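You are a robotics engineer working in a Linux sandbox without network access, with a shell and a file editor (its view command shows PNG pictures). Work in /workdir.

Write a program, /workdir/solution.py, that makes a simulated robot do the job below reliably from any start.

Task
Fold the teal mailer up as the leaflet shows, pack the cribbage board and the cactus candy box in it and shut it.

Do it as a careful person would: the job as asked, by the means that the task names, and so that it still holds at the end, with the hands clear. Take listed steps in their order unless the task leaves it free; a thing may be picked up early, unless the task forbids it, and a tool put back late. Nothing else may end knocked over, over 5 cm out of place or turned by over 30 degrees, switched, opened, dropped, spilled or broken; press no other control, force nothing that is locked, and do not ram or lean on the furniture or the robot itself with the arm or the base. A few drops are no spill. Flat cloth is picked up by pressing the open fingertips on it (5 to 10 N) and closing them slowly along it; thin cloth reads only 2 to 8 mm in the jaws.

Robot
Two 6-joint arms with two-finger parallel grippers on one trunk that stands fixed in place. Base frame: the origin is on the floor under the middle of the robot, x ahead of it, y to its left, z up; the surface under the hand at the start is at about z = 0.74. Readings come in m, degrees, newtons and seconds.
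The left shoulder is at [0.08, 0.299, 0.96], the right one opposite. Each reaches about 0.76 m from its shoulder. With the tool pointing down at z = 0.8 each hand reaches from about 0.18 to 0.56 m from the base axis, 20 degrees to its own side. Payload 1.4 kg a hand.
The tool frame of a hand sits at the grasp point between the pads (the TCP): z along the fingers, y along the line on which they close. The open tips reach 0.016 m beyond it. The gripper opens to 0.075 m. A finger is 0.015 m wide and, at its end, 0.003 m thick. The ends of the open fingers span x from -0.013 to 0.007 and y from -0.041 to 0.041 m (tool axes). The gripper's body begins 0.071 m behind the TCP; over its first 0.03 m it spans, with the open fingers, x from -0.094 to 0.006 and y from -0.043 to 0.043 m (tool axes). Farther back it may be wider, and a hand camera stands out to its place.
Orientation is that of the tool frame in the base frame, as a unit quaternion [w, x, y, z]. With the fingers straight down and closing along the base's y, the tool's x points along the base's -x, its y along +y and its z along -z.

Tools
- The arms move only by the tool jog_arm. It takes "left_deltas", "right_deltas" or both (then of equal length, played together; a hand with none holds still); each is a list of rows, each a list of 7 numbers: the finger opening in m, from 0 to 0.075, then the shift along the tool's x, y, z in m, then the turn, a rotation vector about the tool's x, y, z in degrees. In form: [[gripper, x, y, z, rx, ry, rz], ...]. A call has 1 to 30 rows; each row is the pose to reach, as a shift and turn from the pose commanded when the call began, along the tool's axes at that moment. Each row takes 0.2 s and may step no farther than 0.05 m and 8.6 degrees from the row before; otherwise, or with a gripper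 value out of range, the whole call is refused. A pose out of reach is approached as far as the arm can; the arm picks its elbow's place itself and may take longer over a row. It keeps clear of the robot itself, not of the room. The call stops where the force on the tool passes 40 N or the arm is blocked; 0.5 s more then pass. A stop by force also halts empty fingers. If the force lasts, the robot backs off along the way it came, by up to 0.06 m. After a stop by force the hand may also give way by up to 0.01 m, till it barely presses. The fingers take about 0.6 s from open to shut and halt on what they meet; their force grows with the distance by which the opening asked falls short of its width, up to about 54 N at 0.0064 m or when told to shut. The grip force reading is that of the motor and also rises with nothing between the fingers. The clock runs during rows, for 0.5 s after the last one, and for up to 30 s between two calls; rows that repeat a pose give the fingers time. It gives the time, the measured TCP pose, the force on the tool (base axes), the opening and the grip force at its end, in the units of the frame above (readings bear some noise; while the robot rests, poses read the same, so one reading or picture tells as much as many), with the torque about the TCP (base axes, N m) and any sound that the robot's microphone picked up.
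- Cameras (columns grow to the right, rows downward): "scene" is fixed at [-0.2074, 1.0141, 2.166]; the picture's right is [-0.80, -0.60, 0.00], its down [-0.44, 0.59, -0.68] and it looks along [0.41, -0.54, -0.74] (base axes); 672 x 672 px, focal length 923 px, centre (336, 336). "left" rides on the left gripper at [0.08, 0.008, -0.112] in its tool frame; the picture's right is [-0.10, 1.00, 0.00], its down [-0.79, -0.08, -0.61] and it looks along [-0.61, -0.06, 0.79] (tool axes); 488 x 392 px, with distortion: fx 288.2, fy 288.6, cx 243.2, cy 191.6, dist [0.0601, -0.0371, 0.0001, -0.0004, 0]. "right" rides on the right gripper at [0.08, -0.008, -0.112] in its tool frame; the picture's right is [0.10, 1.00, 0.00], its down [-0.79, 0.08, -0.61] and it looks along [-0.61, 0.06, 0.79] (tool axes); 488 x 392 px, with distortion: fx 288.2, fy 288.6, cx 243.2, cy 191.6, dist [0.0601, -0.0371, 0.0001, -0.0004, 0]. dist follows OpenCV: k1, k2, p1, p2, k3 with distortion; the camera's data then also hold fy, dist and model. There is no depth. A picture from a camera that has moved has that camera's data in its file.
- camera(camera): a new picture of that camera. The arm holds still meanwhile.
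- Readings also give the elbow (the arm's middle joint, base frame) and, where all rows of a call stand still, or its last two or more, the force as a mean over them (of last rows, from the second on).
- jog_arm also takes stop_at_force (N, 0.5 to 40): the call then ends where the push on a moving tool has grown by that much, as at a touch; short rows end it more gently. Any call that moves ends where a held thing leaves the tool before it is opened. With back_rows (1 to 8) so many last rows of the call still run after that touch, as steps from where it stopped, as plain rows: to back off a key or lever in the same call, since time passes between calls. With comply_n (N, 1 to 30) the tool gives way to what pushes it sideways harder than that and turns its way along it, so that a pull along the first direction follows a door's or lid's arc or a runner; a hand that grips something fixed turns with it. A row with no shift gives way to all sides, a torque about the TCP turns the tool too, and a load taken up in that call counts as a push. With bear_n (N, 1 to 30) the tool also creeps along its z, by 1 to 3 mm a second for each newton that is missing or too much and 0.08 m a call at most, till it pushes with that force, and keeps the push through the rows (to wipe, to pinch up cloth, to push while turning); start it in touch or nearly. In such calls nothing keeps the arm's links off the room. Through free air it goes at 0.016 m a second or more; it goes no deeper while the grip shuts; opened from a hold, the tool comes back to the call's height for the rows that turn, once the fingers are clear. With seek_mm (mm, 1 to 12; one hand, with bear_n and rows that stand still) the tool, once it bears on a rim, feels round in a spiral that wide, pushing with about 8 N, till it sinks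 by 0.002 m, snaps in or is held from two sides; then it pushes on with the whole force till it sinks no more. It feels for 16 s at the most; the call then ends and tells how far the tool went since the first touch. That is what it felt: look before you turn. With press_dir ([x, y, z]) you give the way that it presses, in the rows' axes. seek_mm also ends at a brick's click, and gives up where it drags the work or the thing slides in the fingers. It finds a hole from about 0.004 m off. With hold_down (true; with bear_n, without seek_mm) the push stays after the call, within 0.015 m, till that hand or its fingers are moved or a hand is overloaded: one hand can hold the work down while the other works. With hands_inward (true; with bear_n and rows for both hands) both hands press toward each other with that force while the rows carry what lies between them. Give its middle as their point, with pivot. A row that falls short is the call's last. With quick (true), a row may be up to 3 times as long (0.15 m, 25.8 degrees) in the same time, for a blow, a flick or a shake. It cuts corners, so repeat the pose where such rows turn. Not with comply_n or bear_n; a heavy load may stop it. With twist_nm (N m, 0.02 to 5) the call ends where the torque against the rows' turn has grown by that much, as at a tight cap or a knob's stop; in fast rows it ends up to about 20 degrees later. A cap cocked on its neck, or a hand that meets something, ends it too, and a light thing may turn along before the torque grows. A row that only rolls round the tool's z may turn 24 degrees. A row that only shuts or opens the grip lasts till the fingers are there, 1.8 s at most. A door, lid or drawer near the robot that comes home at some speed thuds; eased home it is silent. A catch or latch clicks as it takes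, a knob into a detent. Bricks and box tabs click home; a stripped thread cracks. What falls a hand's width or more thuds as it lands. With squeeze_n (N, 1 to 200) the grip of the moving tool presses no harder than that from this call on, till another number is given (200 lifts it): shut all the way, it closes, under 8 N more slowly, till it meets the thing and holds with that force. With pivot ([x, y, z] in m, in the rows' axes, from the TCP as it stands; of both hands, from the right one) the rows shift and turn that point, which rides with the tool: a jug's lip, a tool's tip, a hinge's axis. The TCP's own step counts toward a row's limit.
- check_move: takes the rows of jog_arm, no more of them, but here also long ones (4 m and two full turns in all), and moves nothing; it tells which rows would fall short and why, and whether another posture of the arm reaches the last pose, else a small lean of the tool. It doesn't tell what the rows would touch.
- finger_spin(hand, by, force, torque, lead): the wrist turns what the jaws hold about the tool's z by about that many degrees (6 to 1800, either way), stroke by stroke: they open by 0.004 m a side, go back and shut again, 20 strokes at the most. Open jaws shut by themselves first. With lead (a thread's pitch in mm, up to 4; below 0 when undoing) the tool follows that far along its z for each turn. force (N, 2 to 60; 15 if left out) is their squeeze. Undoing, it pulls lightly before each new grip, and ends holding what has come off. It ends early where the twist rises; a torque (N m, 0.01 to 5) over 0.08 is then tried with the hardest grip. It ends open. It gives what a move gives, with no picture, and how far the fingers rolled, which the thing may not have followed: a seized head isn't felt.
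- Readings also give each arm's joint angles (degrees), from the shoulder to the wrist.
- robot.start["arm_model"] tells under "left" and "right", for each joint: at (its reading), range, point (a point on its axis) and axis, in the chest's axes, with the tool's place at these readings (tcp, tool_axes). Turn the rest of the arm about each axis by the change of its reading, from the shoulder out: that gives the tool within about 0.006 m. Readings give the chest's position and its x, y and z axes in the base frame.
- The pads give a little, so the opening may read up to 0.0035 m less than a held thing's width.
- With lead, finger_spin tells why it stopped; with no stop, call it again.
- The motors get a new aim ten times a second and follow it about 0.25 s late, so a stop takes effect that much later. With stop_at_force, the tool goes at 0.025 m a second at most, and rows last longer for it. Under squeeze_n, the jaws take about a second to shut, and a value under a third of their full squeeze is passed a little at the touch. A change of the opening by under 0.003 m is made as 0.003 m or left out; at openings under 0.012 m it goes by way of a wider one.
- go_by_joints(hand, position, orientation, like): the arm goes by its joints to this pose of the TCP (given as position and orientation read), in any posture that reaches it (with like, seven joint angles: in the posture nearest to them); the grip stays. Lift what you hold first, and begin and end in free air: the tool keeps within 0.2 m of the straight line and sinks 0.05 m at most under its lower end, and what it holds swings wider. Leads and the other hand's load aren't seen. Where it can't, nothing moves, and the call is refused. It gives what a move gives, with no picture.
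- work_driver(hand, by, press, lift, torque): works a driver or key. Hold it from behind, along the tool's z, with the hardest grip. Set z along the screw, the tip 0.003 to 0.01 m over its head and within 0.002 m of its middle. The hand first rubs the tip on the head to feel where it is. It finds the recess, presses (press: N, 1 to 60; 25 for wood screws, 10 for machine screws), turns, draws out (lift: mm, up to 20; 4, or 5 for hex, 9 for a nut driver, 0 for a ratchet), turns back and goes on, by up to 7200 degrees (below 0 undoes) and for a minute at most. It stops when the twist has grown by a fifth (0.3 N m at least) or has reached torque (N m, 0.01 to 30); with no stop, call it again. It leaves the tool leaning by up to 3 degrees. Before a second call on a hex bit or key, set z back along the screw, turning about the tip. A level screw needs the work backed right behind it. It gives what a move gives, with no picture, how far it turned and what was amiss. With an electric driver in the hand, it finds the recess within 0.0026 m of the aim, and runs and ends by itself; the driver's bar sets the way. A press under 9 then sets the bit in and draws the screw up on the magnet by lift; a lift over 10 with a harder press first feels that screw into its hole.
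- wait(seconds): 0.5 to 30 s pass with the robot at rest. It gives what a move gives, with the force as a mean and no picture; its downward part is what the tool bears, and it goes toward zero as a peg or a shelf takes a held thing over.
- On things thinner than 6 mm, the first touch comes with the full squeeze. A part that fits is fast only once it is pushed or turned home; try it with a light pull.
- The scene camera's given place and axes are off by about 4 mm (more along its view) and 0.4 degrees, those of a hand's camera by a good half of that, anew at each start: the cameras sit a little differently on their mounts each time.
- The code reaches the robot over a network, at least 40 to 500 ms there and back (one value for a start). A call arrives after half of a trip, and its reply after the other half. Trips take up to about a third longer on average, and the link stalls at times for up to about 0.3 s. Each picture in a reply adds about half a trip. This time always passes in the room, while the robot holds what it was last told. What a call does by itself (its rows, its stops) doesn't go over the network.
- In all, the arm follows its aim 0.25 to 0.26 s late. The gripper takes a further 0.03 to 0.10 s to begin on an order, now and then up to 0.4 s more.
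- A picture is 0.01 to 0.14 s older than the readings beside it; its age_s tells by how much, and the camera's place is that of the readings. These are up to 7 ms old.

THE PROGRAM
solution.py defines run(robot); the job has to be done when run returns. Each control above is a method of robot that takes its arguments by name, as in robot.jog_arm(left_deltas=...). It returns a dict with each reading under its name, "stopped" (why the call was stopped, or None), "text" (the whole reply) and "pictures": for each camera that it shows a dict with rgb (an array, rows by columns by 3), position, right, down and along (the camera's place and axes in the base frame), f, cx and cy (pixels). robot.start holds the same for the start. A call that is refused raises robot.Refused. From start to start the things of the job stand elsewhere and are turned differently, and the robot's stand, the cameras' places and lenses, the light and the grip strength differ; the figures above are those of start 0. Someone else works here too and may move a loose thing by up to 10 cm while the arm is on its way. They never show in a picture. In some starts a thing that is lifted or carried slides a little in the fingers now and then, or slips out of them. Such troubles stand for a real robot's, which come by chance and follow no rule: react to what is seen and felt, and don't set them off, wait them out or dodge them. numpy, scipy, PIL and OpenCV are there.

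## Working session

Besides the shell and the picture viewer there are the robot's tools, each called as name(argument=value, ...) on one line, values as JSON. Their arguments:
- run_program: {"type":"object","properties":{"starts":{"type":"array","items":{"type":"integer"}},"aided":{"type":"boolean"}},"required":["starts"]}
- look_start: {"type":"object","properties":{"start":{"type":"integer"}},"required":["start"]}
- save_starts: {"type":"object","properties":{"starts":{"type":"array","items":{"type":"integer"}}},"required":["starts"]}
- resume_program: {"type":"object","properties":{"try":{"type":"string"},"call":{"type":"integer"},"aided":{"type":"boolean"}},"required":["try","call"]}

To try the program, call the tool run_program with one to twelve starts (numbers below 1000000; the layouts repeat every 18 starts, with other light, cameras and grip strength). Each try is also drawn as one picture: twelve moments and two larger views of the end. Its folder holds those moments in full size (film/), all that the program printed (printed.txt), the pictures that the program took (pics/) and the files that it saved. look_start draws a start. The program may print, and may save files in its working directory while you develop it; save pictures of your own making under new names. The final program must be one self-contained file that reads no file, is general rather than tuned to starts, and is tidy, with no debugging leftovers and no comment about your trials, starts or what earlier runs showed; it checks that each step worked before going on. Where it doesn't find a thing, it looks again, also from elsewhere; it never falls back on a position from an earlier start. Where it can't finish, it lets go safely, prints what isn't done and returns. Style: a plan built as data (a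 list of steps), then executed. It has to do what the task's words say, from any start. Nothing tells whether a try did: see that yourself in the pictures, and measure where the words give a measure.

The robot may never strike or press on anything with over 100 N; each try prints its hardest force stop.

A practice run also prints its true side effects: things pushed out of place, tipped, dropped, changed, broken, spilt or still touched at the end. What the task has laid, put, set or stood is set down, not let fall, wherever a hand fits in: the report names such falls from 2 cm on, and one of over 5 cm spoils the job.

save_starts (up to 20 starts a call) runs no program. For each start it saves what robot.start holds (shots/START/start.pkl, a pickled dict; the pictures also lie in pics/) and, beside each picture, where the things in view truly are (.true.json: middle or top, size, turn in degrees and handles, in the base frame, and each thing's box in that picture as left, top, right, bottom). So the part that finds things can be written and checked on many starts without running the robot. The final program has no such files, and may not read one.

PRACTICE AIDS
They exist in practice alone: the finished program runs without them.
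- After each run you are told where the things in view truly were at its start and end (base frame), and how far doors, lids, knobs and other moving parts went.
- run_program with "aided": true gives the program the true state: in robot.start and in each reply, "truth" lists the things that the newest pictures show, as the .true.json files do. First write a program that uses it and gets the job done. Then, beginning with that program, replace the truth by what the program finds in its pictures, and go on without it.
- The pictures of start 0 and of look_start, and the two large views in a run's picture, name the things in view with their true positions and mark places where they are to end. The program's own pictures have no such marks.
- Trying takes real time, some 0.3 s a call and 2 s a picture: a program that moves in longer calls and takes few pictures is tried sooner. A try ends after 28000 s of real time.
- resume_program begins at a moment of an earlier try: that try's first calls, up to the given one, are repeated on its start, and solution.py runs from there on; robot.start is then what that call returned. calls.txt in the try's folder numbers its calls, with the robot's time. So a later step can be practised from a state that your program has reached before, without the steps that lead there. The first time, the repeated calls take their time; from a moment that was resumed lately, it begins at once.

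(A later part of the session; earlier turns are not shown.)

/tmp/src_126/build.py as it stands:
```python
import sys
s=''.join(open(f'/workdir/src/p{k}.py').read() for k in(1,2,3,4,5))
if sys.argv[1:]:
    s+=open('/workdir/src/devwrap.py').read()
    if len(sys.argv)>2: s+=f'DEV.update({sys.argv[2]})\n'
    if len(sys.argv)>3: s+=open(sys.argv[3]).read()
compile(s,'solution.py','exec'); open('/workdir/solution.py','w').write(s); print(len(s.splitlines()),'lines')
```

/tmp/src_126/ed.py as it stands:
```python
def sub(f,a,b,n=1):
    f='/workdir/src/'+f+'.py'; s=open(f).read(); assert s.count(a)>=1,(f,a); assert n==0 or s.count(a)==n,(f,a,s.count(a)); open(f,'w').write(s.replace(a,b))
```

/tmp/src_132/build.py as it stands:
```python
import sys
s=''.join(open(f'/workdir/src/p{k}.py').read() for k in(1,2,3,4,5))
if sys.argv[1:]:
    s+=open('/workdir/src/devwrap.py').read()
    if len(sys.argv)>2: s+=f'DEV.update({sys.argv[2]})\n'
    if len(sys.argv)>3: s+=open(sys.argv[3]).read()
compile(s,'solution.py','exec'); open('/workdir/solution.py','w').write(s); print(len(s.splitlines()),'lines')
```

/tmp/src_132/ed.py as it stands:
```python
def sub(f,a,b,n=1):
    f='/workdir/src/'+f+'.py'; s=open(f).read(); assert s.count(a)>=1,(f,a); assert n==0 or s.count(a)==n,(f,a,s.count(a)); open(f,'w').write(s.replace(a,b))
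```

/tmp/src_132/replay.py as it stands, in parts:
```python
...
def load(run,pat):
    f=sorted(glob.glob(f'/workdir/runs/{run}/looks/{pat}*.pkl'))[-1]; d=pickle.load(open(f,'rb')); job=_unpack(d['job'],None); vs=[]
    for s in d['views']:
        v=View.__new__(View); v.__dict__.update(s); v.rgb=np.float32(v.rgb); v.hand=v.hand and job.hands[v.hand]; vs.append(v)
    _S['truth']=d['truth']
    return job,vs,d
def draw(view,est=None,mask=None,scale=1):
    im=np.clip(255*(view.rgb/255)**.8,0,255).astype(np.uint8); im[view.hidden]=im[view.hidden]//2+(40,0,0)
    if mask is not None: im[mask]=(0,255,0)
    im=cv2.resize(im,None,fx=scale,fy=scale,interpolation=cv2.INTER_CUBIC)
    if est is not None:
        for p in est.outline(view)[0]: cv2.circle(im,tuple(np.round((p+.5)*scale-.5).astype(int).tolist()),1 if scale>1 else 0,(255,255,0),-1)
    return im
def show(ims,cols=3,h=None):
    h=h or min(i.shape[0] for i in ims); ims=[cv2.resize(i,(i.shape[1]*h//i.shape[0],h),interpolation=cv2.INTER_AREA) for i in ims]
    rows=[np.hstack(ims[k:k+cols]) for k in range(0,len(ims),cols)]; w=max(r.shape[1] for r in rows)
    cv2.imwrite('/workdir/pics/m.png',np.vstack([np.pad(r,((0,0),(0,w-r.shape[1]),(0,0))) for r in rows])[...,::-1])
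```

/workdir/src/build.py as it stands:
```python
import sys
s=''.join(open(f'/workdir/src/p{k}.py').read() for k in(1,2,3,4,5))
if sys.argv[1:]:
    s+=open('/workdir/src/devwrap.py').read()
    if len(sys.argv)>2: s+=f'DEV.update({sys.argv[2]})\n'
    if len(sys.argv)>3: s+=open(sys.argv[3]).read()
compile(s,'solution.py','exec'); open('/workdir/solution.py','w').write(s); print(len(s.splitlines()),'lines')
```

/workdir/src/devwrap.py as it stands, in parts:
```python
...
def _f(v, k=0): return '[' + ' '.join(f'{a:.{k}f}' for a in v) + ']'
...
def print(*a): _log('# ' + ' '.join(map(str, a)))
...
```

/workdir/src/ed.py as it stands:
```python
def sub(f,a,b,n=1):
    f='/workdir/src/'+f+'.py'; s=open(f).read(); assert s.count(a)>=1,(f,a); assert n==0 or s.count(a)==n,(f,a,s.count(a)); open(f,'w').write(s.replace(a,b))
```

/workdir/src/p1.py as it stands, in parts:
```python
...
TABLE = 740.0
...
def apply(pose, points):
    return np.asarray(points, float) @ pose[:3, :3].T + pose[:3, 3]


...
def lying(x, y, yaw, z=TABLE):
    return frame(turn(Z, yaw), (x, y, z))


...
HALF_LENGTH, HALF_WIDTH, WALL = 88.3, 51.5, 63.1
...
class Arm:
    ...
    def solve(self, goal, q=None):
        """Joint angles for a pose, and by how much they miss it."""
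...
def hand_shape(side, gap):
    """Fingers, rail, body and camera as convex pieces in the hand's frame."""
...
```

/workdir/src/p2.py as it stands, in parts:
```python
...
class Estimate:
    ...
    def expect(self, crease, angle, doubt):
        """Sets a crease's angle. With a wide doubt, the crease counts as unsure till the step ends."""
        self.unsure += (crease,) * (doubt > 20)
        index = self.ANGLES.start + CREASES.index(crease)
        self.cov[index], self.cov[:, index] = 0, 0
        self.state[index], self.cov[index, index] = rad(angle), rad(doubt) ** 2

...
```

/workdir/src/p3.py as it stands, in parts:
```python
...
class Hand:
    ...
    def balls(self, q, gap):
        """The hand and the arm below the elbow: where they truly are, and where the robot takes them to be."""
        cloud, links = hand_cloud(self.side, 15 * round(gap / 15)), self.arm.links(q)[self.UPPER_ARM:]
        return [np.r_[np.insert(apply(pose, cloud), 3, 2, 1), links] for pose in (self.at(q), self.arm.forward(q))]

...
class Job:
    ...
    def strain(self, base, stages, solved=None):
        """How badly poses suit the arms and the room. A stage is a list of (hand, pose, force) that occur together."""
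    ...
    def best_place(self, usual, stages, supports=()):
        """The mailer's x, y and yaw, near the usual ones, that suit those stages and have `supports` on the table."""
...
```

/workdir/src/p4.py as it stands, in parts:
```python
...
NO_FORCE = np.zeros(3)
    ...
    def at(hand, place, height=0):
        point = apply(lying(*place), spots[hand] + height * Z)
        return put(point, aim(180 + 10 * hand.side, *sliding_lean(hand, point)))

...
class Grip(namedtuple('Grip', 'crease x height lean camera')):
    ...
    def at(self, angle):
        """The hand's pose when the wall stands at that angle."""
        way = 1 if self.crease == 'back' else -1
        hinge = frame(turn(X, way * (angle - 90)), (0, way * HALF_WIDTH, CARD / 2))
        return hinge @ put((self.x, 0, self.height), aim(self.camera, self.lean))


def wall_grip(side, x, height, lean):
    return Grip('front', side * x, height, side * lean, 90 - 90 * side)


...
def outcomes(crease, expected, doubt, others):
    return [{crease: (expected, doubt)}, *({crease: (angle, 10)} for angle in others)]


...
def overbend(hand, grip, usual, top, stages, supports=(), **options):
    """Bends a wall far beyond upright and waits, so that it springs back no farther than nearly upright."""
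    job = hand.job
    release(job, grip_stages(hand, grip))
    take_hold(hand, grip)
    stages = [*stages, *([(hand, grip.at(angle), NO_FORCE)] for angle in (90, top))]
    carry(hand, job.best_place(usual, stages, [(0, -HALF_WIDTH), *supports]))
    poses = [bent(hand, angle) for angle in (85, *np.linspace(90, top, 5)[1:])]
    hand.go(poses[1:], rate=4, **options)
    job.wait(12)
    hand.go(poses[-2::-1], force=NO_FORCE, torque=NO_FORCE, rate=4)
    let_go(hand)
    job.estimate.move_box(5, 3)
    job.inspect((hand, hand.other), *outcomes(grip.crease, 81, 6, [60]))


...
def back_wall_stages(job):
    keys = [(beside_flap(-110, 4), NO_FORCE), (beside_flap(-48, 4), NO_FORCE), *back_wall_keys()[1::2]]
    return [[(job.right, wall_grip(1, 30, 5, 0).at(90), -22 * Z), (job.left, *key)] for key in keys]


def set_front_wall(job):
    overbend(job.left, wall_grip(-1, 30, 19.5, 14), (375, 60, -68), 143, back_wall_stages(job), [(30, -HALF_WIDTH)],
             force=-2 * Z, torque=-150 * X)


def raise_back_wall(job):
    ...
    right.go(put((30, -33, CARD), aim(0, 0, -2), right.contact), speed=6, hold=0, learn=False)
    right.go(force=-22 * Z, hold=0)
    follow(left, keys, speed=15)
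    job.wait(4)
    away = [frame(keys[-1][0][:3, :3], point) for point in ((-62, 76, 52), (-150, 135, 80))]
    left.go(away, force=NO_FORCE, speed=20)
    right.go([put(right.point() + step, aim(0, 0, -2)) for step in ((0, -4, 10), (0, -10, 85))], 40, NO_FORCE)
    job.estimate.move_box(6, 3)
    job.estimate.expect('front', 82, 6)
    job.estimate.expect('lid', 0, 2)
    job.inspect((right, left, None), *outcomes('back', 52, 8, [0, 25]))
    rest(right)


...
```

```bash
cd /workdir && cat > /tmp/s6.py <<'EOF'
exec(open('/workdir/src/replay.py').read())
np.set_printoptions(precision=1,suppress=True,linewidth=200)
job,vs,d=load('132_start100','290_look')
hand=job.left
print(np.degrees(hand.arm.low),np.degrees(hand.arm.high))
for lean,h in((14,19.5),(8,19.5),(14,24),(8,24)):
  g=wall_grip(-1,30,h,lean)
  for a in(139,143,147,151):
    P=[apply(g.at(a),p) for p in hand_shape(-1,2)]
    st=[*back_wall_stages(job),*([(hand,g.at(x),NO_FORCE)] for x in(90,a))]
    p=job.best_place((375,60,-68),st,[(0,-HALF_WIDTH),(30,-HALF_WIDTH)])
    q=hand.solve(lying(*p)@g.at(a))[0]
    print(lean,h,a,np.array([p_[:,2].min() for p_ in P]),_f(p),'%.2f'%job.strain(lying(*p),st),np.degrees(q), 'links',(hand.balls(q,2)[0][-13:]@(0,0,1,-1)).min().round()-TABLE)
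EOF
python3 /tmp/s6.py
```

```text
[-148.  -88.   20.  -88.    2. -118.] [173. 118. 175.  88. 178. 118.]
14 19.5 139 [13.9 29.9 45.8 59.8 10.2 23.8 34.4 38.6 36.3 60.8 74.5 59. ] [358 113 -66] 0.00 [ 18.1  56.   88.4  65.1  47.8 -52.4] links 62.0
14 19.5 143 [13.  27.6 42.2 55.1  9.  21.2 30.2 32.7 28.8 52.5 67.1 51.8] [358 113 -66] 0.00 [ 17.2  60.3  83.5  70.7  46.  -55.4] links 45.0
14 19.5 147 [12.  25.2 38.5 50.1  7.8 18.5 25.9 26.6 21.2 43.9 59.4 44.4] [358 113 -66] 0.00 [ 16.5  64.8  78.3  76.7  44.4 -58.5] links 28.0
14 19.5 151 [11.  22.8 34.5 44.9  6.6 15.8 20.4 20.4 13.6 35.2 51.4 36.7] [353 112 -65] 0.00 [ 15.9  68.1  75.6  80.7  42.3 -60.7] links 11.0
8 19.5 139 [14.4 30.7 46.9 61.2 10.6 24.6 35.6 40.1 37.8 59.1 81.6 67.2] [358 113 -66] 0.00 [ 20.2  59.3  82.2  71.1  51.5 -53.1] links 58.0
8 19.5 143 [13.4 28.3 43.2 56.4  9.5 22.  31.3 34.  30.2 51.  73.6 59.4] [358 113 -66] 0.00 [ 19.3  63.6  77.2  76.7  49.8 -56.1] links 41.0
8 19.5 147 [12.4 25.9 39.4 51.3  8.2 19.2 26.8 27.8 22.5 42.6 65.3 51.2] [353 112 -65] 0.00 [ 18.8  66.9  74.3  80.6  47.5 -58.3] links 25.0
8 19.5 151 [11.4 23.4 35.4 45.9  7.  16.4 21.4 21.4 14.7 33.9 56.6 42.8] [341 106 -63] 0.00 [ 18.9  68.   76.   80.7  43.7 -58.5] links 11.0
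14 24 139 [16.9 32.8 48.7 62.7 13.1 26.8 37.4 41.6 39.2 63.7 77.5 62. ] [358 113 -66] 0.00 [ 17.7  56.1  87.4  66.3  47.9 -52.8] links 65.0
14 24 143 [15.7 30.3 44.9 57.8 11.7 23.9 32.9 35.4 31.5 55.2 69.8 54.5] [358 113 -66] 0.00 [ 16.9  60.5  82.4  71.9  46.2 -55.8] links 48.0
14 24 147 [14.5 27.7 40.9 52.5 10.3 21.  28.3 29.1 23.7 46.4 61.8 46.8] [358 113 -66] 0.00 [ 16.1  65.   77.1  77.9  44.7 -58.9] links 30.0
14 24 151 [13.2 24.9 36.7 47.1  8.8 18.  22.6 22.6 15.7 37.3 53.5 38.9] [346 109 -64] 0.00 [ 16.2  66.9  77.6  79.3  41.8 -59.9] links 14.0
8 24 139 [17.4 33.6 49.8 64.1 13.6 27.6 38.5 43.  40.8 62.1 84.6 70.2] [358 113 -66] 0.00 [ 19.8  59.4  81.2  72.2  51.7 -53.5] links 60.0
8 24 143 [16.2 31.1 46.  59.1 12.2 24.7 34.  36.7 32.9 53.7 76.3 62.1] [358 113 -66] 0.00 [ 19.   63.8  76.   77.8  50.  -56.5] links 44.0
8 24 147 [14.9 28.4 41.8 53.7 10.7 21.7 29.3 30.2 25.  45.  67.7 53.7] [350 110 -64] 0.00 [ 18.5  66.   75.3  79.8  46.9 -57.3] links 29.0
8 24 151 [13.5 25.5 37.5 48.1  9.2 18.5 23.6 23.6 16.9 36.1 58.8 45. ] [341 106 -62] 0.00 [ 18.3  68.1  75.3  81.3  43.7 -58.4] links 13.0
```

```bash
cd /workdir && cat > /tmp/ed5.py <<'EOF'
exec(open('/workdir/src/ed.py').read())
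sub('p4',"(375, 60, -68), 143, back_wall_stages(job)","(375, 60, -68), 147, back_wall_stages(job)")
sub('p4',"*outcomes(grip.crease, 81, 6, [60])","*outcomes(grip.crease, top - 62, 6, [60])")
sub('p4',"job.estimate.expect('front', 82, 6)","job.estimate.expect('front', 85, 6)")
EOF
python3 /tmp/ed5.py; ./sm 125 | cut -c1-20,200-420; cat > /tmp/s7.py <<'EOF'
exec(open('/workdir/src/replay.py').read())
ims=[]
for r,n in(('134_start104','545_look'),('137_start100','585_look')):
    job,vs,d=load(r,n); ims.append(draw(vs[0],job.estimate,scale=2))
show(ims,2,600)
EOF
python3 /tmp/s7.py
```

```text
125_start54 t=1304 rck601> pLt610 pcb647 +680 fLw711 fRw746 btf795 sl835 E877
125_start55 t=1121 r b650 <click664> pLt673 pcb710 +741 [!757 the candy box is not in the hand] pcba772 pcb794 fLw825 fRw860 btf909 sl949 E991
125_start56 t=961 re89 pcb626 +657 fLw688 fRw723 btf772 sl812 E852
125_start57 t=1186 rk616> fLbe632 fLfe681 rLsw707 pLt763 <click786> pcb802 +833 fLw864 fRw899 btf948 sl988 E1028
125_start58 t=1072 r> pLt589 pcb626 +657 fLw688 fRw723 btf772 sl812 E854
125_start59 t=1477 r0 rLsw626 b659 <click671> pLt684 pcb721 +752 b768 fLw785 fRw820 btf869 sl909 E951
125_start60 t=1076 r+180 +202 rfw224 mfwsu246 rbw271 mbwsu312 fRbe337 fRfe374 rRsw400 pRt475 <click484> fLbe500 fLfe549 rLsw575 b608 <click624> pLt633 pcb670 [!683 a move was stopped: stopped in row 16 (left hand): the held thing left] [r!69
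125_start61 t=989 re199 +227 rfw249 mfwsu271 rbw296 mbwsu337 fRbe362 fRfe399 rRsw425 pRt504 <click513> fLbe529 fLfe578 rLsw604 b637 <click655> pLt664 pcb701 +732 fLw763 fRw798 btf847 sl887 E929
125_start62 t=988 reick639> pcb657 +688 b704 fLw721 fRw756 btf805 sl845 E885
125_start63 t=1259 r [!631 the cribbage board is not in the hand] +646 +677 fLw708 fRw743 btf792 sl832 E874
125_start64 t=1200 r425 rRsw451 pRt528 <click537> fLbe553 fLfe602 rLsw628 pLt680 <click703> pcb719 +753 fLw784 [!799 the arm would meet the robot's body] +814 fRw849 btf898 sl938 E978
125_start65 t=1063 r302 mfwsu324 rbw349 mbwsu390 fRbe417 fRfe454 rRsw480 b536 pRt561 <click570> fLbe586 fLfe635 rLsw661 <click702> pLt717 pcb754 +785 fLw816 fRw851 btf900 sl940 E980
```

View /workdir/pics/m.png

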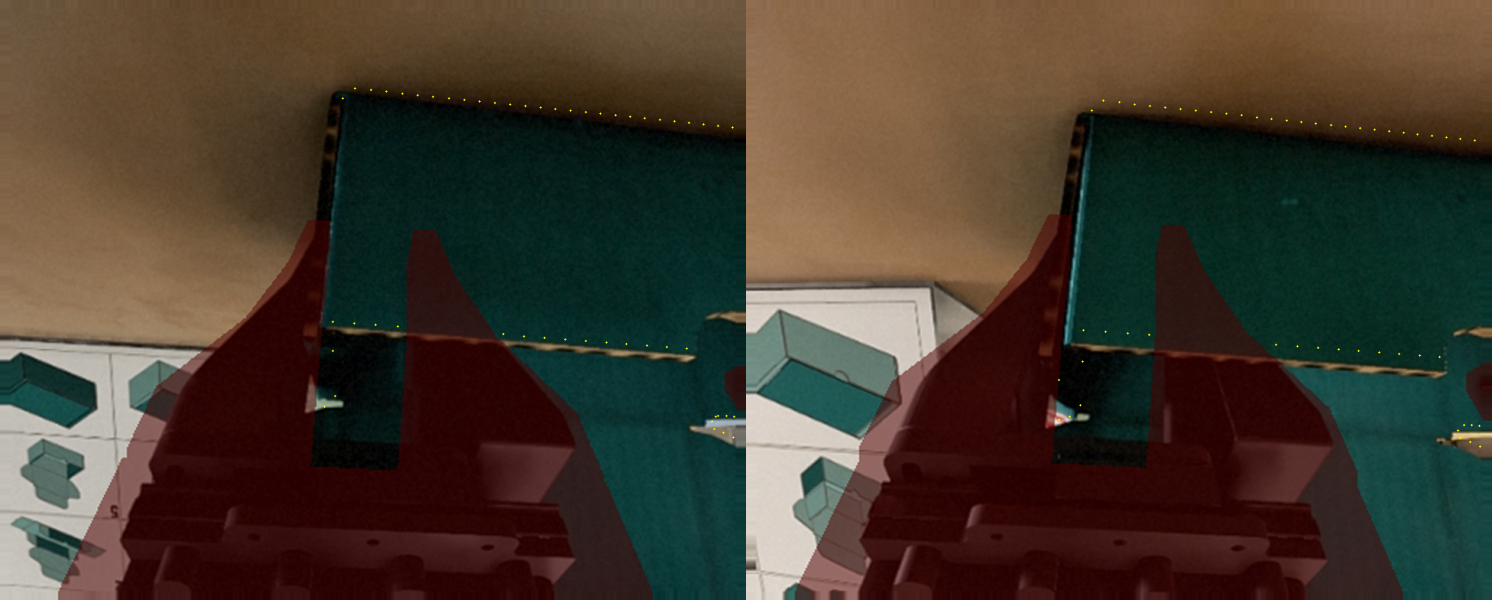

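```bash
cd /workdir && python3 src/build.py dev "halt=8"
```

```text
2525 lines
```

run_program(starts=[103,104,100,114,115,116], aided=true)

```text
start 103: the program ran to its end; ended at 1372 s after 1158 calls; force stops 2, the hardest at 40 N; side effects: none; picture: runs/138_start103/film.png
truly, at the start (base frame, m): teal mailer middle [0.426, -0.079, 0.741], turned -61.0 degrees; cribbage board middle [0.692, 0.246, 0.748], turned -132.0 degrees; teal mailer inside top [0.43, -0.077, 0.743], turned -61.0 degrees; cactus candy box middle [0.417, -0.363, 0.749], turned 53.0 degrees; teal mailer right front ear middle [0.407, -0.213, 0.741], turned to -0.0 degrees (shut 90.0, open 0.0); teal mailer left inner wall middle [0.335, 0.086, 0.741], turned to -0.0 degrees (shut 90.0, open 0.0); teal mailer right inner wall middle [0.518, -0.245, 0.741], turned to -0.0 degrees (shut 90.0, open 0.0)
truly, at the end (base frame, m): teal mailer left wall top middle [0.374, 0.133, 0.804], turned to 93.7 degrees (shut 90.0, open 0.0); teal mailer left outer wall middle [0.374, 0.136, 0.773], turned to 89.6 degrees (shut 90.0, open 0.0); teal mailer left lid wing middle [0.375, 0.125, 0.779], turned to 90.0 degrees (shut 90.0, open 0.0); teal mailer left inner wall middle [0.373, 0.129, 0.773], turned to 85.6 degrees (shut 90.0, open 0.0); teal mailer lid middle [0.369, 0.048, 0.802], turned to 91.4 degrees (shut 90.0, open 0.0); teal mailer front wall middle [0.317, 0.051, 0.773], turned to 89.2 degrees (shut 90.0, open 0.0); teal mailer tuck flap middle [0.32, 0.051, 0.772], turned to 88.2 degrees (shut 90.0, open 0.0); teal mailer right wall top middle [0.364, -0.037, 0.804], turned to 92.7 degrees (shut 90.0, open 0.0); teal mailer right outer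 wall middle [0.363, -0.04, 0.773], turned to 89.6 degrees (shut 90.0, open 0.0); teal mailer right inner wall middle [0.364, -0.033, 0.774], turned to 86.6 degrees (shut 90.0, open 0.0); teal mailer right lid wing middle [0.365, -0.029, 0.779], turned to 89.9 degrees (shut 90.0, open 0.0); teal mailer back wall middle [0.419, 0.045, 0.773], turned to 91.2 degrees (shut 90.0, open 0.0); mailer leaflet middle [0.669, -0.336, 0.873], turned -92.0 degrees
truly, parts that move: teal mailer right front ear turns from 90 (shut) to 0 (open) degrees: -0 at the start, -9.8 to 156.4 on the way, 89.4 at the end; teal mailer left inner wall turns from 90 (shut) to 0 (open) degrees: -0 at the start, -0 to 111.5 on the way, 85.6 at the end; teal mailer right inner wall turns from 90 (shut) to 0 (open) degrees: -0 at the start, -0.2 to 110.7 on the way, 86.6 at the end; teal mailer left wall top turns from 90 (shut) to 0 (open) degrees: -0 at the start, -0.1 to 99.2 on the way, 93.7 at the end; teal mailer left back ear turns from 90 (shut) to 0 (open) degrees: 0 at the start, -3.5 to 146.8 on the way, 89.5 at the end; teal mailer left outer wall turns from 90 (shut) to 0 (open) degrees: -0 at the start, -0 to 90.4 on the way, 89.6 at the end; teal mailer left lid wing turns from 90 (shut) to 0 (open) degrees: 0 at the start, -0.9 to 151.9 on the way, 90 at the end; teal mailer left front ear turns from 90 (shut) to 0 (open) degrees: -0 at the start, -9.8 to 154.4 on the way, 89.4 at the end
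DONE
box[363 51 -93] err[-6 3 -0] fr=89 ba=92 li=91 fl=88 lfe=90 lbe=90 lo=89 lt=87(94) li=91(86) lw=89 rfe=90 rbe=90 ro=90 rt=86(93) ri=91(87) rw=90

start 104: the program ran to its end; ended at 1135 s after 1057 calls; force stops 1, the hardest at 40 N; side effects: none; picture: runs/138_start104/film.png
truly, at the start (base frame, m): teal mailer middle [0.421, 0.043, 0.741], turned -109.0 degrees; cribbage board middle [0.648, 0.306, 0.748], turned -80.0 degrees; teal mailer inside top [0.425, 0.042, 0.743], turned -109.0 degrees; cactus candy box middle [0.542, -0.252, 0.749], turned -55.0 degrees; teal mailer right inner wall middle [0.358, -0.135, 0.741], turned to -0.0 degrees (shut 90.0, open 0.0); teal mailer right wall top middle [0.37, -0.103, 0.741], turned to -0.0 degrees (shut 90.0, open 0.0); teal mailer left front ear middle [0.38, 0.172, 0.741], turned to -0.0 degrees (shut 90.0, open 0.0); teal mailer left inner wall middle [0.484, 0.221, 0.741], turned to -0.0 degrees (shut 90.0, open 0.0)
truly, at the end (base frame, m): teal mailer left wall top middle [0.367, 0.147, 0.804], turned to 93.8 degrees (shut 90.0, open 0.0); teal mailer left outer wall middle [0.367, 0.151, 0.773], turned to 89.6 degrees (shut 90.0, open 0.0); teal mailer left lid wing middle [0.369, 0.139, 0.779], turned to 90.6 degrees (shut 90.0, open 0.0); teal mailer left inner wall middle [0.367, 0.144, 0.773], turned to 85.5 degrees (shut 90.0, open 0.0); teal mailer lid middle [0.366, 0.062, 0.802], turned to 91.4 degrees (shut 90.0, open 0.0); teal mailer front wall middle [0.314, 0.063, 0.773], turned to 89.2 degrees (shut 90.0, open 0.0); teal mailer tuck flap middle [0.317, 0.063, 0.772], turned to 88.2 degrees (shut 90.0, open 0.0); teal mailer right wall top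 middle [0.364, -0.023, 0.804], turned to 90.6 degrees (shut 90.0, open 0.0); teal mailer right outer wall middle [0.364, -0.026, 0.773], turned to 89.6 degrees (shut 90.0, open 0.0); teal mailer right inner wall middle [0.364, -0.019, 0.774], turned to 88.7 degrees (shut 90.0, open 0.0); teal mailer right lid wing middle [0.366, -0.015, 0.779], turned to 89.5 degrees (shut 90.0, open 0.0); teal mailer back wall middle [0.417, 0.061, 0.773], turned to 91.2 degrees (shut 90.0, open 0.0); mailer leaflet middle [0.722, -0.321, 0.873], turned -89.0 degrees
truly, parts that move: teal mailer right inner wall turns from 90 (shut) to 0 (open) degrees: -0 at the start, -0.1 to 101 on the way, 88.7 at the end; teal mailer right wall top turns from 90 (shut) to 0 (open) degrees: -0 at the start, -0.1 to 94.1 on the way, 90.6 at the end; teal mailer left front ear turns from 90 (shut) to 0 (open) degrees: -0 at the start, -10.8 to 151.2 on the way, 89.4 at the end; teal mailer left inner wall turns from 90 (shut) to 0 (open) degrees: -0 at the start, -0 to 107.5 on the way, 85.5 at the end; teal mailer left wall top turns from 90 (shut) to 0 (open) degrees: -0 at the start, -0.1 to 99.2 on the way, 93.8 at the end; teal mailer left outer wall turns from 90 (shut) to 0 (open) degrees: -0 at the start, -0 to 90.4 on the way, 89.6 at the end; teal mailer front wall turns from 90 (shut) to 0 (open) degrees: 0 at the start, 0 to 141.7 on the way, 89.2 at the end; teal mailer left back ear turns from 90 (shut) to 0 (open) degrees: 0 at the start, -3.7 to 144.7 on the way, 89.5 at the end
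DONE
box[364 47 -91] err[-2 -15 -0] fr=89 ba=93 li=91 fl=85(88) lfe=90 lbe=89 lo=89 lt=87(94) li=91(86) lw=91 rfe=90 rbe=90 ro=90 rt=86(91) ri=91 rw=88

start 100: the program ran to its end; ended at 1158 s after 967 calls; force stops 0; side effects: none; picture: runs/138_start100/film.png
truly, at the start (base frame, m): teal mailer middle [0.47, 0.033, 0.741], turned 47.0 degrees; cribbage board middle [0.316, 0.357, 0.748], turned -155.0 degrees; teal mailer inside top [0.467, 0.036, 0.743], turned 47.0 degrees; cactus candy box middle [0.323, -0.207, 0.749], turned 82.0 degrees; teal mailer left inner wall middle [0.342, -0.105, 0.741], turned to -0.0 degrees (shut 90.0, open 0.0); teal mailer left wall top middle [0.365, -0.081, 0.741], turned to -0.0 degrees (shut 90.0, open 0.0); teal mailer left outer wall middle [0.388, -0.055, 0.741], turned to -0.0 degrees (shut 90.0, open 0.0); teal mailer left back ear middle [0.337, 0.01, 0.741], turned to 0.0 degrees (shut 90.0, open 0.0); teal mailer left front ear middle [0.457, -0.101, 0.741], turned to -0.0 degrees (shut 90.0, open 0.0); teal mailer left lid wing middle [0.281, 0.071, 0.741], turned to 0.0 degrees (shut 90.0, open 0.0); teal mailer back wall middle [0.408, 0.09, 0.741], turned to -0.0 degrees (shut 90.0, open 0.0); teal mailer front wall middle [0.53, -0.023, 0.741], turned to 0.0 degrees (shut 90.0, open 0.0); teal mailer lid middle [0.349, 0.145, 0.741], turned to -0.0 degrees (shut 90.0, open 0.0); mailer leaflet middle [0.579, -0.329, 0.873], turned -84.0 degrees; teal mailer tuck flap middle [0.292, 0.197, 0.741], turned to -0.0 degrees (shut 90.0, open 0.0); teal mailer right back ear middle [0.483, 0.168, 0.741], turned to 0.0 degrees (shut 90.0, open 0.0)
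truly, at the end (base frame, m): teal mailer left wall top middle [0.377, 0.131, 0.804], turned to 93.0 degrees (shut 90.0, open 0.0); teal mailer left outer wall middle [0.377, 0.134, 0.773], turned to 89.6 degrees (shut 90.0, open 0.0); teal mailer left lid wing middle [0.378, 0.122, 0.779], turned to 90.3 degrees (shut 90.0, open 0.0); teal mailer left inner wall middle [0.376, 0.127, 0.773], turned to 86.4 degrees (shut 90.0, open 0.0); mailer leaflet middle [0.579, -0.329, 0.873], turned -84.0 degrees; teal mailer lid middle [0.374, 0.046, 0.802], turned to 91.4 degrees (shut 90.0, open 0.0); teal mailer front wall middle [0.322, 0.048, 0.773], turned to 89.2 degrees (shut 90.0, open 0.0); teal mailer right wall top middle [0.37, -0.04, 0.805], turned to 90.2 degrees (shut 90.0, open 0.0); teal mailer tuck flap middle [0.325, 0.047, 0.772], turned to 88.2 degrees (shut 90.0, open 0.0); teal mailer right outer wall middle [0.37, -0.043, 0.773], turned to 89.6 degrees (shut 90.0, open 0.0); teal mailer right inner wall middle [0.371, -0.036, 0.774], turned to 89.1 degrees (shut 90.0, open 0.0); teal mailer right lid wing middle [0.372, -0.031, 0.779], turned to 89.8 degrees (shut 90.0, open 0.0); teal mailer back wall middle [0.424, 0.044, 0.773], turned to 91.2 degrees (shut 90.0, open 0.0)
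truly, parts that move: teal mailer left inner wall turns from 90 (shut) to 0 (open) degrees: -0 at the start, -0.1 to 109.1 on the way, 86.4 at the end; teal mailer left wall top turns from 90 (shut) to 0 (open) degrees: -0 at the start, -0.1 to 99.3 on the way, 93 at the end; teal mailer left outer wall turns from 90 (shut) to 0 (open) degrees: -0 at the start, -0.5 to 90.4 on the way, 89.6 at the end; teal mailer left back ear turns from 90 (shut) to 0 (open) degrees: 0 at the start, -7.7 to 139.8 on the way, 89.5 at the end; teal mailer left front ear turns from 90 (shut) to 0 (open) degrees: -0 at the start, -8.7 to 152 on the way, 89.4 at the end; teal mailer left lid wing turns from 90 (shut) to 0 (open) degrees: 0 at the start, -0.8 to 152.8 on the way, 90.3 at the end; teal mailer back wall turns from 90 (shut) to 0 (open) degrees: -0 at the start, -0 to 137.8 on the way, 91.2 at the end; teal mailer front wall turns from 90 (shut) to 0 (open) degrees: 0 at the start, 0 to 140.7 on the way, 89.2 at the end
DONE
box[375 49 -92] err[1 3 0] fr=89 ba=93 li=91 fl=88 lfe=90 lbe=90 lo=90 lt=87(93) li=91(86) lw=91 rfe=90 rbe=90 ro=89 rt=86(90) ri=91 rw=93(90)

start 114: the program ran to its end; ended at 1226 s after 952 calls; force stops 0; side effects: none; picture: runs/138_start114/film.png
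truly, at the start (base frame, m): teal mailer middle [0.421, 0.165, 0.741], turned -108.0 degrees; cribbage board middle [0.591, 0.437, 0.748], turned -14.0 degrees; teal mailer inside top [0.425, 0.164, 0.743], turned -108.0 degrees; cactus candy box middle [0.407, -0.287, 0.749], turned 177.0 degrees; mailer leaflet middle [0.645, -0.3, 0.873], turned -84.0 degrees; teal mailer left front ear middle [0.376, 0.293, 0.741], turned to -0.0 degrees (shut 90.0, open 0.0); teal mailer left inner wall middle [0.479, 0.345, 0.741], turned to -0.0 degrees (shut 90.0, open 0.0); teal mailer left wall top middle [0.468, 0.313, 0.741], turned to -0.0 degrees (shut 90.0, open 0.0); teal mailer left outer wall middle [0.458, 0.28, 0.741], turned to -0.0 degrees (shut 90.0, open 0.0); teal mailer front wall middle [0.343, 0.191, 0.741], turned to 0.0 degrees (shut 90.0, open 0.0)
truly, at the end (base frame, m): teal mailer left wall top middle [0.361, 0.134, 0.804], turned to 91.1 degrees (shut 90.0, open 0.0); teal mailer left outer wall middle [0.361, 0.137, 0.773], turned to 89.6 degrees (shut 90.0, open 0.0); teal mailer left lid wing middle [0.362, 0.126, 0.779], turned to 89.3 degrees (shut 90.0, open 0.0); teal mailer left inner wall middle [0.361, 0.13, 0.774], turned to 88.2 degrees (shut 90.0, open 0.0); teal mailer lid middle [0.359, 0.049, 0.802], turned to 91.4 degrees (shut 90.0, open 0.0); teal mailer front wall middle [0.307, 0.05, 0.773], turned to 89.2 degrees (shut 90.0, open 0.0); teal mailer tuck flap middle [0.31, 0.05, 0.772], turned to 88.2 degrees (shut 90.0, open 0.0); teal mailer right wall top middle [0.357, -0.036, 0.804], turned to 92.8 degrees (shut 90.0, open 0.0); teal mailer right outer wall middle [0.357, -0.04, 0.773], turned to 89.6 degrees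 (shut 90.0, open 0.0); teal mailer right inner wall middle [0.357, -0.033, 0.774], turned to 86.5 degrees (shut 90.0, open 0.0); teal mailer right lid wing middle [0.359, -0.028, 0.779], turned to 89.6 degrees (shut 90.0, open 0.0); teal mailer back wall middle [0.41, 0.048, 0.773], turned to 91.2 degrees (shut 90.0, open 0.0); mailer leaflet middle [0.645, -0.3, 0.873], turned -84.0 degrees
truly, parts that move: teal mailer left front ear turns from 90 (shut) to 0 (open) degrees: -0 at the start, -8.1 to 149.8 on the way, 89.4 at the end; teal mailer left inner wall turns from 90 (shut) to 0 (open) degrees: -0 at the start, -0 to 110.8 on the way, 88.2 at the end; teal mailer left wall top turns from 90 (shut) to 0 (open) degrees: -0 at the start, -0.1 to 99.3 on the way, 91.1 at the end; teal mailer left outer wall turns from 90 (shut) to 0 (open) degrees: -0 at the start, -0 to 90.4 on the way, 89.6 at the end; teal mailer front wall turns from 90 (shut) to 0 (open) degrees: 0 at the start, 0 to 140.4 on the way, 89.2 at the end; teal mailer left back ear turns from 90 (shut) to 0 (open) degrees: 0 at the start, -2.2 to 142.7 on the way, 89.5 at the end; teal mailer right front ear turns from 90 (shut) to 0 (open) degrees: -0 at the start, -8.1 to 155.2 on the way, 89.4 at the end; teal mailer back wall turns from 90 (shut) to 0 (open) degrees: -0 at the start, -0.1 to 137.9 on the way, 91.2 at the end
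DONE
box[363 48 -91] err[4 -1 0] fr=90 ba=92 li=91 fl=88 lfe=90 lbe=90 lo=89 lt=87(91) li=91(88) lw=90 rfe=90 rbe=90 ro=90 rt=85(93) ri=91(86) rw=89

start 115: the program ran to its end; ended at 1359 s after 935 calls; force stops 0; side effects: none; picture: runs/138_start115/film.png
truly, at the start (base frame, m): teal mailer middle [0.396, 0.101, 0.741], turned -64.0 degrees; cribbage board middle [0.625, 0.331, 0.748], turned -161.0 degrees; teal mailer inside top [0.399, 0.103, 0.743], turned -64.0 degrees; cactus candy box middle [0.344, -0.185, 0.749], turned 25.0 degrees; teal mailer left wall top middle [0.328, 0.241, 0.741], turned to -0.0 degrees (shut 90.0, open 0.0); teal mailer left inner wall middle [0.313, 0.271, 0.741], turned to -0.0 degrees (shut 90.0, open 0.0); teal mailer left outer wall middle [0.343, 0.209, 0.741], turned to -0.0 degrees (shut 90.0, open 0.0); teal mailer right front ear middle [0.369, -0.031, 0.741], turned to -0.0 degrees (shut 90.0, open 0.0); teal mailer left front ear middle [0.276, 0.163, 0.741], turned to -0.0 degrees (shut 90.0, open 0.0); teal mailer left back ear middle [0.422, 0.234, 0.741], turned to 0.0 degrees (shut 90.0, open 0.0); teal mailer front wall middle [0.321, 0.065, 0.741], turned to 0.0 degrees (shut 90.0, open 0.0); teal mailer right outer wall middle [0.448, -0.006, 0.741], turned to -0.0 degrees (shut 90.0, open 0.0); teal mailer right wall top middle [0.463, -0.038, 0.741], turned to -0.0 degrees (shut 90.0, open 0.0); teal mailer right inner wall middle [0.478, -0.068, 0.741], turned to -0.0 degrees (shut 90.0, open 0.0); teal mailer left lid wing middle [0.5, 0.263, 0.741], turned to 0.0 degrees (shut 90.0, open 0.0); teal mailer back wall middle [0.471, 0.138, 0.741], turned to -0.0 degrees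 (shut 90.0, open 0.0)
truly, at the end (base frame, m): teal mailer left wall top middle [0.363, 0.135, 0.804], turned to 91.8 degrees (shut 90.0, open 0.0); teal mailer left outer wall middle [0.363, 0.138, 0.773], turned to 89.6 degrees (shut 90.0, open 0.0); teal mailer left inner wall middle [0.363, 0.131, 0.774], turned to 87.5 degrees (shut 90.0, open 0.0); teal mailer left lid wing middle [0.365, 0.126, 0.779], turned to 91.2 degrees (shut 90.0, open 0.0); teal mailer lid middle [0.362, 0.049, 0.802], turned to 91.4 degrees (shut 90.0, open 0.0); teal mailer front wall middle [0.31, 0.05, 0.773], turned to 89.2 degrees (shut 90.0, open 0.0); teal mailer tuck flap middle [0.313, 0.05, 0.772], turned to 88.2 degrees (shut 90.0, open 0.0); teal mailer right wall top middle [0.36, -0.036, 0.805], turned to 90.2 degrees (shut 90.0, open 0.0); teal mailer right outer wall middle [0.36, -0.039, 0.773], turned to 89.6 degrees (shut 90.0, open 0.0); teal mailer right inner wall middle [0.36, -0.032, 0.774], turned to 89.2 degrees (shut 90.0, open 0.0); teal mailer right lid wing middle [0.361, -0.027, 0.779], turned to 91.2 degrees (shut 90.0, open 0.0); teal mailer back wall middle [0.412, 0.048, 0.773], turned to 91.2 degrees (shut 90.0, open 0.0); mailer leaflet middle [0.68, -0.229, 0.873], turned -85.0 degrees
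truly, parts that move: teal mailer left wall top turns from 90 (shut) to 0 (open) degrees: -0 at the start, -0 to 99.2 on the way, 91.8 at the end; teal mailer left inner wall turns from 90 (shut) to 0 (open) degrees: -0 at the start, -0.1 to 109.4 on the way, 87.5 at the end; teal mailer left outer wall turns from 90 (shut) to 0 (open) degrees: -0 at the start, -0 to 90.4 on the way, 89.6 at the end; teal mailer right front ear turns from 90 (shut) to 0 (open) degrees: -0 at the start, -8.5 to 151.1 on the way, 89.4 at the end; teal mailer left front ear turns from 90 (shut) to 0 (open) degrees: -0 at the start, -8.5 to 156.1 on the way, 89.4 at the end; teal mailer left back ear turns from 90 (shut) to 0 (open) degrees: 0 at the start, -3.8 to 148 on the way, 89.5 at the end; teal mailer front wall turns from 90 (shut) to 0 (open) degrees: 0 at the start, 0 to 140.6 on the way, 89.2 at the end; teal mailer right outer wall turns from 90 (shut) to 0 (open) degrees: -0 at the start, -0 to 90.4 on the way, 89.6 at the end
DONE
box[366 52 -91] err[4 3 -0] fr=88 ba=93 li=90 fl=87 lfe=90 lbe=90 lo=90 lt=87(92) li=91(88) lw=89 rfe=90 rbe=90 ro=90 rt=86(90) ri=91 rw=93

start 116: the program ran to its end; ended at 1569 s after 1249 calls; force stops 0; side effects: none; picture: runs/138_start116/film.png
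truly, at the start (base frame, m): teal mailer middle [0.292, 0.074, 0.741], turned -88.0 degrees; cribbage board middle [0.526, 0.346, 0.748], turned -117.0 degrees; teal mailer inside top [0.296, 0.074, 0.743], turned -88.0 degrees; cactus candy box middle [0.349, -0.303, 0.749], turned 143.0 degrees; teal mailer right wall top middle [0.298, -0.081, 0.741], turned to -0.0 degrees (shut 90.0, open 0.0); teal mailer right inner wall middle [0.3, -0.115, 0.741], turned to -0.0 degrees (shut 90.0, open 0.0); teal mailer right outer wall middle [0.297, -0.046, 0.741], turned to -0.0 degrees (shut 90.0, open 0.0); teal mailer right front ear middle [0.215, -0.037, 0.741], turned to -0.0 degrees (shut 90.0, open 0.0); teal mailer right back ear middle [0.378, -0.03, 0.741], turned to 0.0 degrees (shut 90.0, open 0.0); teal mailer front wall middle [0.21, 0.071, 0.741], turned to 0.0 degrees (shut 90.0, open 0.0); teal mailer back wall middle [0.376, 0.077, 0.741], turned to -0.0 degrees (shut 90.0, open 0.0); teal mailer right lid wing middle [0.461, -0.02, 0.741], turned to 0.0 degrees (shut 90.0, open 0.0); teal mailer left inner wall middle [0.285, 0.263, 0.741], turned to -0.0 degrees (shut 90.0, open 0.0); teal mailer left wall top middle [0.287, 0.229, 0.741], turned to -0.0 degrees (shut 90.0, open 0.0); teal mailer lid middle [0.457, 0.08, 0.741], turned to -0.0 degrees (shut 90.0, open 0.0); teal mailer left front ear middle [0.207, 0.178, 0.741], turned to -0.0 degrees (shut 90.0, open 0.0)
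truly, at the end (base frame, m): teal mailer left wall top middle [0.364, 0.128, 0.804], turned to 92.6 degrees (shut 90.0, open 0.0); teal mailer left outer wall middle [0.364, 0.132, 0.773], turned to 89.6 degrees (shut 90.0, open 0.0); teal mailer left inner wall middle [0.364, 0.125, 0.774], turned to 86.7 degrees (shut 90.0, open 0.0); teal mailer left lid wing middle [0.365, 0.12, 0.779], turned to 91.0 degrees (shut 90.0, open 0.0); teal mailer lid middle [0.361, 0.043, 0.802], turned to 91.4 degrees (shut 90.0, open 0.0); mailer leaflet middle [0.587, -0.358, 0.873], turned -95.0 degrees; teal mailer front wall middle [0.309, 0.045, 0.773], turned to 89.2 degrees (shut 90.0, open 0.0); teal mailer right wall top middle [0.359, -0.042, 0.805], turned to 89.9 degrees (shut 90.0, open 0.0); teal mailer tuck flap middle [0.312, 0.045, 0.772], turned to 88.2 degrees (shut 90.0, open 0.0); teal mailer right outer wall middle [0.359, -0.045, 0.773], turned to 89.6 degrees (shut 90.0, open 0.0); teal mailer right inner wall middle [0.359, -0.038, 0.774], turned to 89.5 degrees (shut 90.0, open 0.0); teal mailer right lid wing middle [0.36, -0.034, 0.779], turned to 89.0 degrees (shut 90.0, open 0.0); teal mailer back wall middle [0.412, 0.042, 0.773], turned to 91.2 degrees (shut 90.0, open 0.0)
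truly, parts that move: teal mailer right wall top turns from 90 (shut) to 0 (open) degrees: -0 at the start, -0 to 96.3 on the way, 89.9 at the end; teal mailer right inner wall turns from 90 (shut) to 0 (open) degrees: -0 at the start, -0.1 to 111 on the way, 89.5 at the end; teal mailer right outer wall turns from 90 (shut) to 0 (open) degrees: -0 at the start, -0.8 to 90.4 on the way, 89.6 at the end; teal mailer right front ear turns from 90 (shut) to 0 (open) degrees: -0 at the start, -11.5 to 148.8 on the way, 89.4 at the end; teal mailer right back ear turns from 90 (shut) to 0 (open) degrees: 0 at the start, -6.2 to 148.2 on the way, 89.4 at the end; teal mailer front wall turns from 90 (shut) to 0 (open) degrees: 0 at the start, 0 to 142 on the way, 89.2 at the end; teal mailer back wall turns from 90 (shut) to 0 (open) degrees: -0 at the start, -0.1 to 138.9 on the way, 91.2 at the end; teal mailer right lid wing turns from 90 (shut) to 0 (open) degrees: 0 at the start, 0 to 149.2 on the way, 89 at the end
DONE
box[357 47 -92] err[-4 4 0] fr=88 ba=93 li=90 fl=87 lfe=90 lbe=90 lo=90 lt=87(93) li=91(87) lw=92 rfe=90 rbe=90 ro=89 rt=86(90) ri=91 rw=86(89)
```

```bash
cd /workdir && ./sm 138; python3 /tmp/s4.py 138 right
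```

```text
138_start100 t=1158 real=903 cpu=136 fmai0 pcba17 [!30 a move was stopped: stopped in row 7 (left hand): the held thing left ] [r!39 the cribbage board is not in the hand] +54 sbip76 b101 +101 +120 lfw139 +174 +201 +223 +245 rfw267 mfwsu289 rbw316 mbwsu359 fRbe386 fRfe425 rRsw451 b513 pRt542 <click551> fLbe567 fLfe618 rLsw644 <click685> pLt698 pcb735 +766 fLw797 fRw834 btf885 sl925 E967
138_start103 t=1372 real=1048 cpu=132 fmai0 pcba17 [!26 a move was stopped: stopped in row 1 (left hand): the force on the too] +41 +66 sbip88 +111 lfw130 +165 +187 +214 +236 sbip263 lfw284 +314 +336 [!344 a move was stopped: stopped in row 2 (left hand): the force on the too] +359 +391 rfw413 mfwsu435 rbw462 mbwsu505 fRbe532 fRfe571 rRsw597 +680 <click720> pRt729 fLbe752 fLfe803 rLsw829 <click880> pLt889 b915 pcb928 +959 fLw990 fRw1027 btf1078 sl1118 E1158
138_start104 t=1135 real=890 cpu=132 fmai0 b3 b17 pcba17 [!26 the left hand cannot reach] +32 [!86 the cribbage board is not where it seemed to be] [r!95 the cribbage board is not in the hand] +106 +122 +144 sbip166 +189 lfw208 +243 +270 +292 +316 [!324 a move was stopped: stopped in row 1 (left hand): the force on the too] +339 rfw367 mfwsu389 rbw416 mbwsu459 fRbe486 fRfe525 rRsw551 b613 <click623> pRt634 fLbe657 fLfe708 rLsw734 b767 <click781> pLt790 pcb827 +858 fLw889 fRw926 btf977 sl1017 E1057
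138_start114 t=1226 real=965 cpu=132 fmai0 pcba17 +39 sbip61 lfw84 +119 +141 +165 +187 rfw209 mfwsu231 rbw258 mbwsu301 fRbe328 fRfe367 rRsw393 b455 +480 pRt523 <click532> fLbe548 fLfe599 rLsw625 <click674> pLt685 pcb722 +753 fLw784 fRw821 btf872 sl912 E952
138_start115 t=1359 real=988 cpu=118 fmai0 pcba17 +39 sbip61 lfw84 sbip119 lfw140 +175 +197 +219 rfw241 mfwsu263 rbw290 mbwsu333 fRbe360 fRfe399 rRsw425 b487 pRt508 <click517> fLbe533 fLfe584 rLsw610 b643 <click655> pLt668 pcb705 +736 fLw767 fRw804 btf855 sl895 E935
138_start116 t=1569 real=1321 cpu=295 fmai0 pcba17 +39 sbip61 +84 lfw103 +138 +165 +187 +209 rfw231 mfwsu253 rbw280 +323 [!336 the right hand has missed the front wall] b355 b355 b355 [r!355 the mailer does not look as it should] b366 b366 b366 [r!366 the mailer does not look as it should] b377 b377 b377 [r!377 the mailer does not look as it should] +377 b382 [!392 the right hand has missed the front wall] b411 b411 b411 [r!411 the mailer does not look as it should] b422 b422 b422 [r!422 the mailer does not look as it should] b433 b433 b433 [r!433 the mailer does not look as it should] +433 b438 [!448 the right hand has missed the front wall] b467 b467 b467 [r!467 the mailer does not look as it should] b478 b478 b478 [r!478 the mailer does not look as it should] +489 b507 b509 b510 b512 mbwsu536 fRbe565 fRfe604 rRsw630 b635 {LEAFLET [3 1 0] between 491 and 646} [!669 a move was stopped: stopped in row 4 (right hand): the arm was blocked] {LEAFLET [3 0 0] between 646 and 681} +688 pRt757 rRsw775 pRt820 <click829> fLbe845 {LEAFLET [9 1 0] between 688 and 859} fLfe896 rLsw922 <click959> pLt980 pcb1017 +1048 fLw1079 fRw1116 btf1167 sl1207 E1249
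138_start100 ba91.2 fr84 n2 press
138_start103 ba91.2 fr84 n1 roll  | ba90.7 fr84 n2 click
138_start104 ba91.2 fr85 n1 click
138_start114 ba91.2 fr84 n1 roll  | ba90.5 fr84 n1 press
138_start115 ba91.1 fr84 n1 press
138_start116 ba91.2 fr85 n1 press | ba91.3 fr85 n1 press
```

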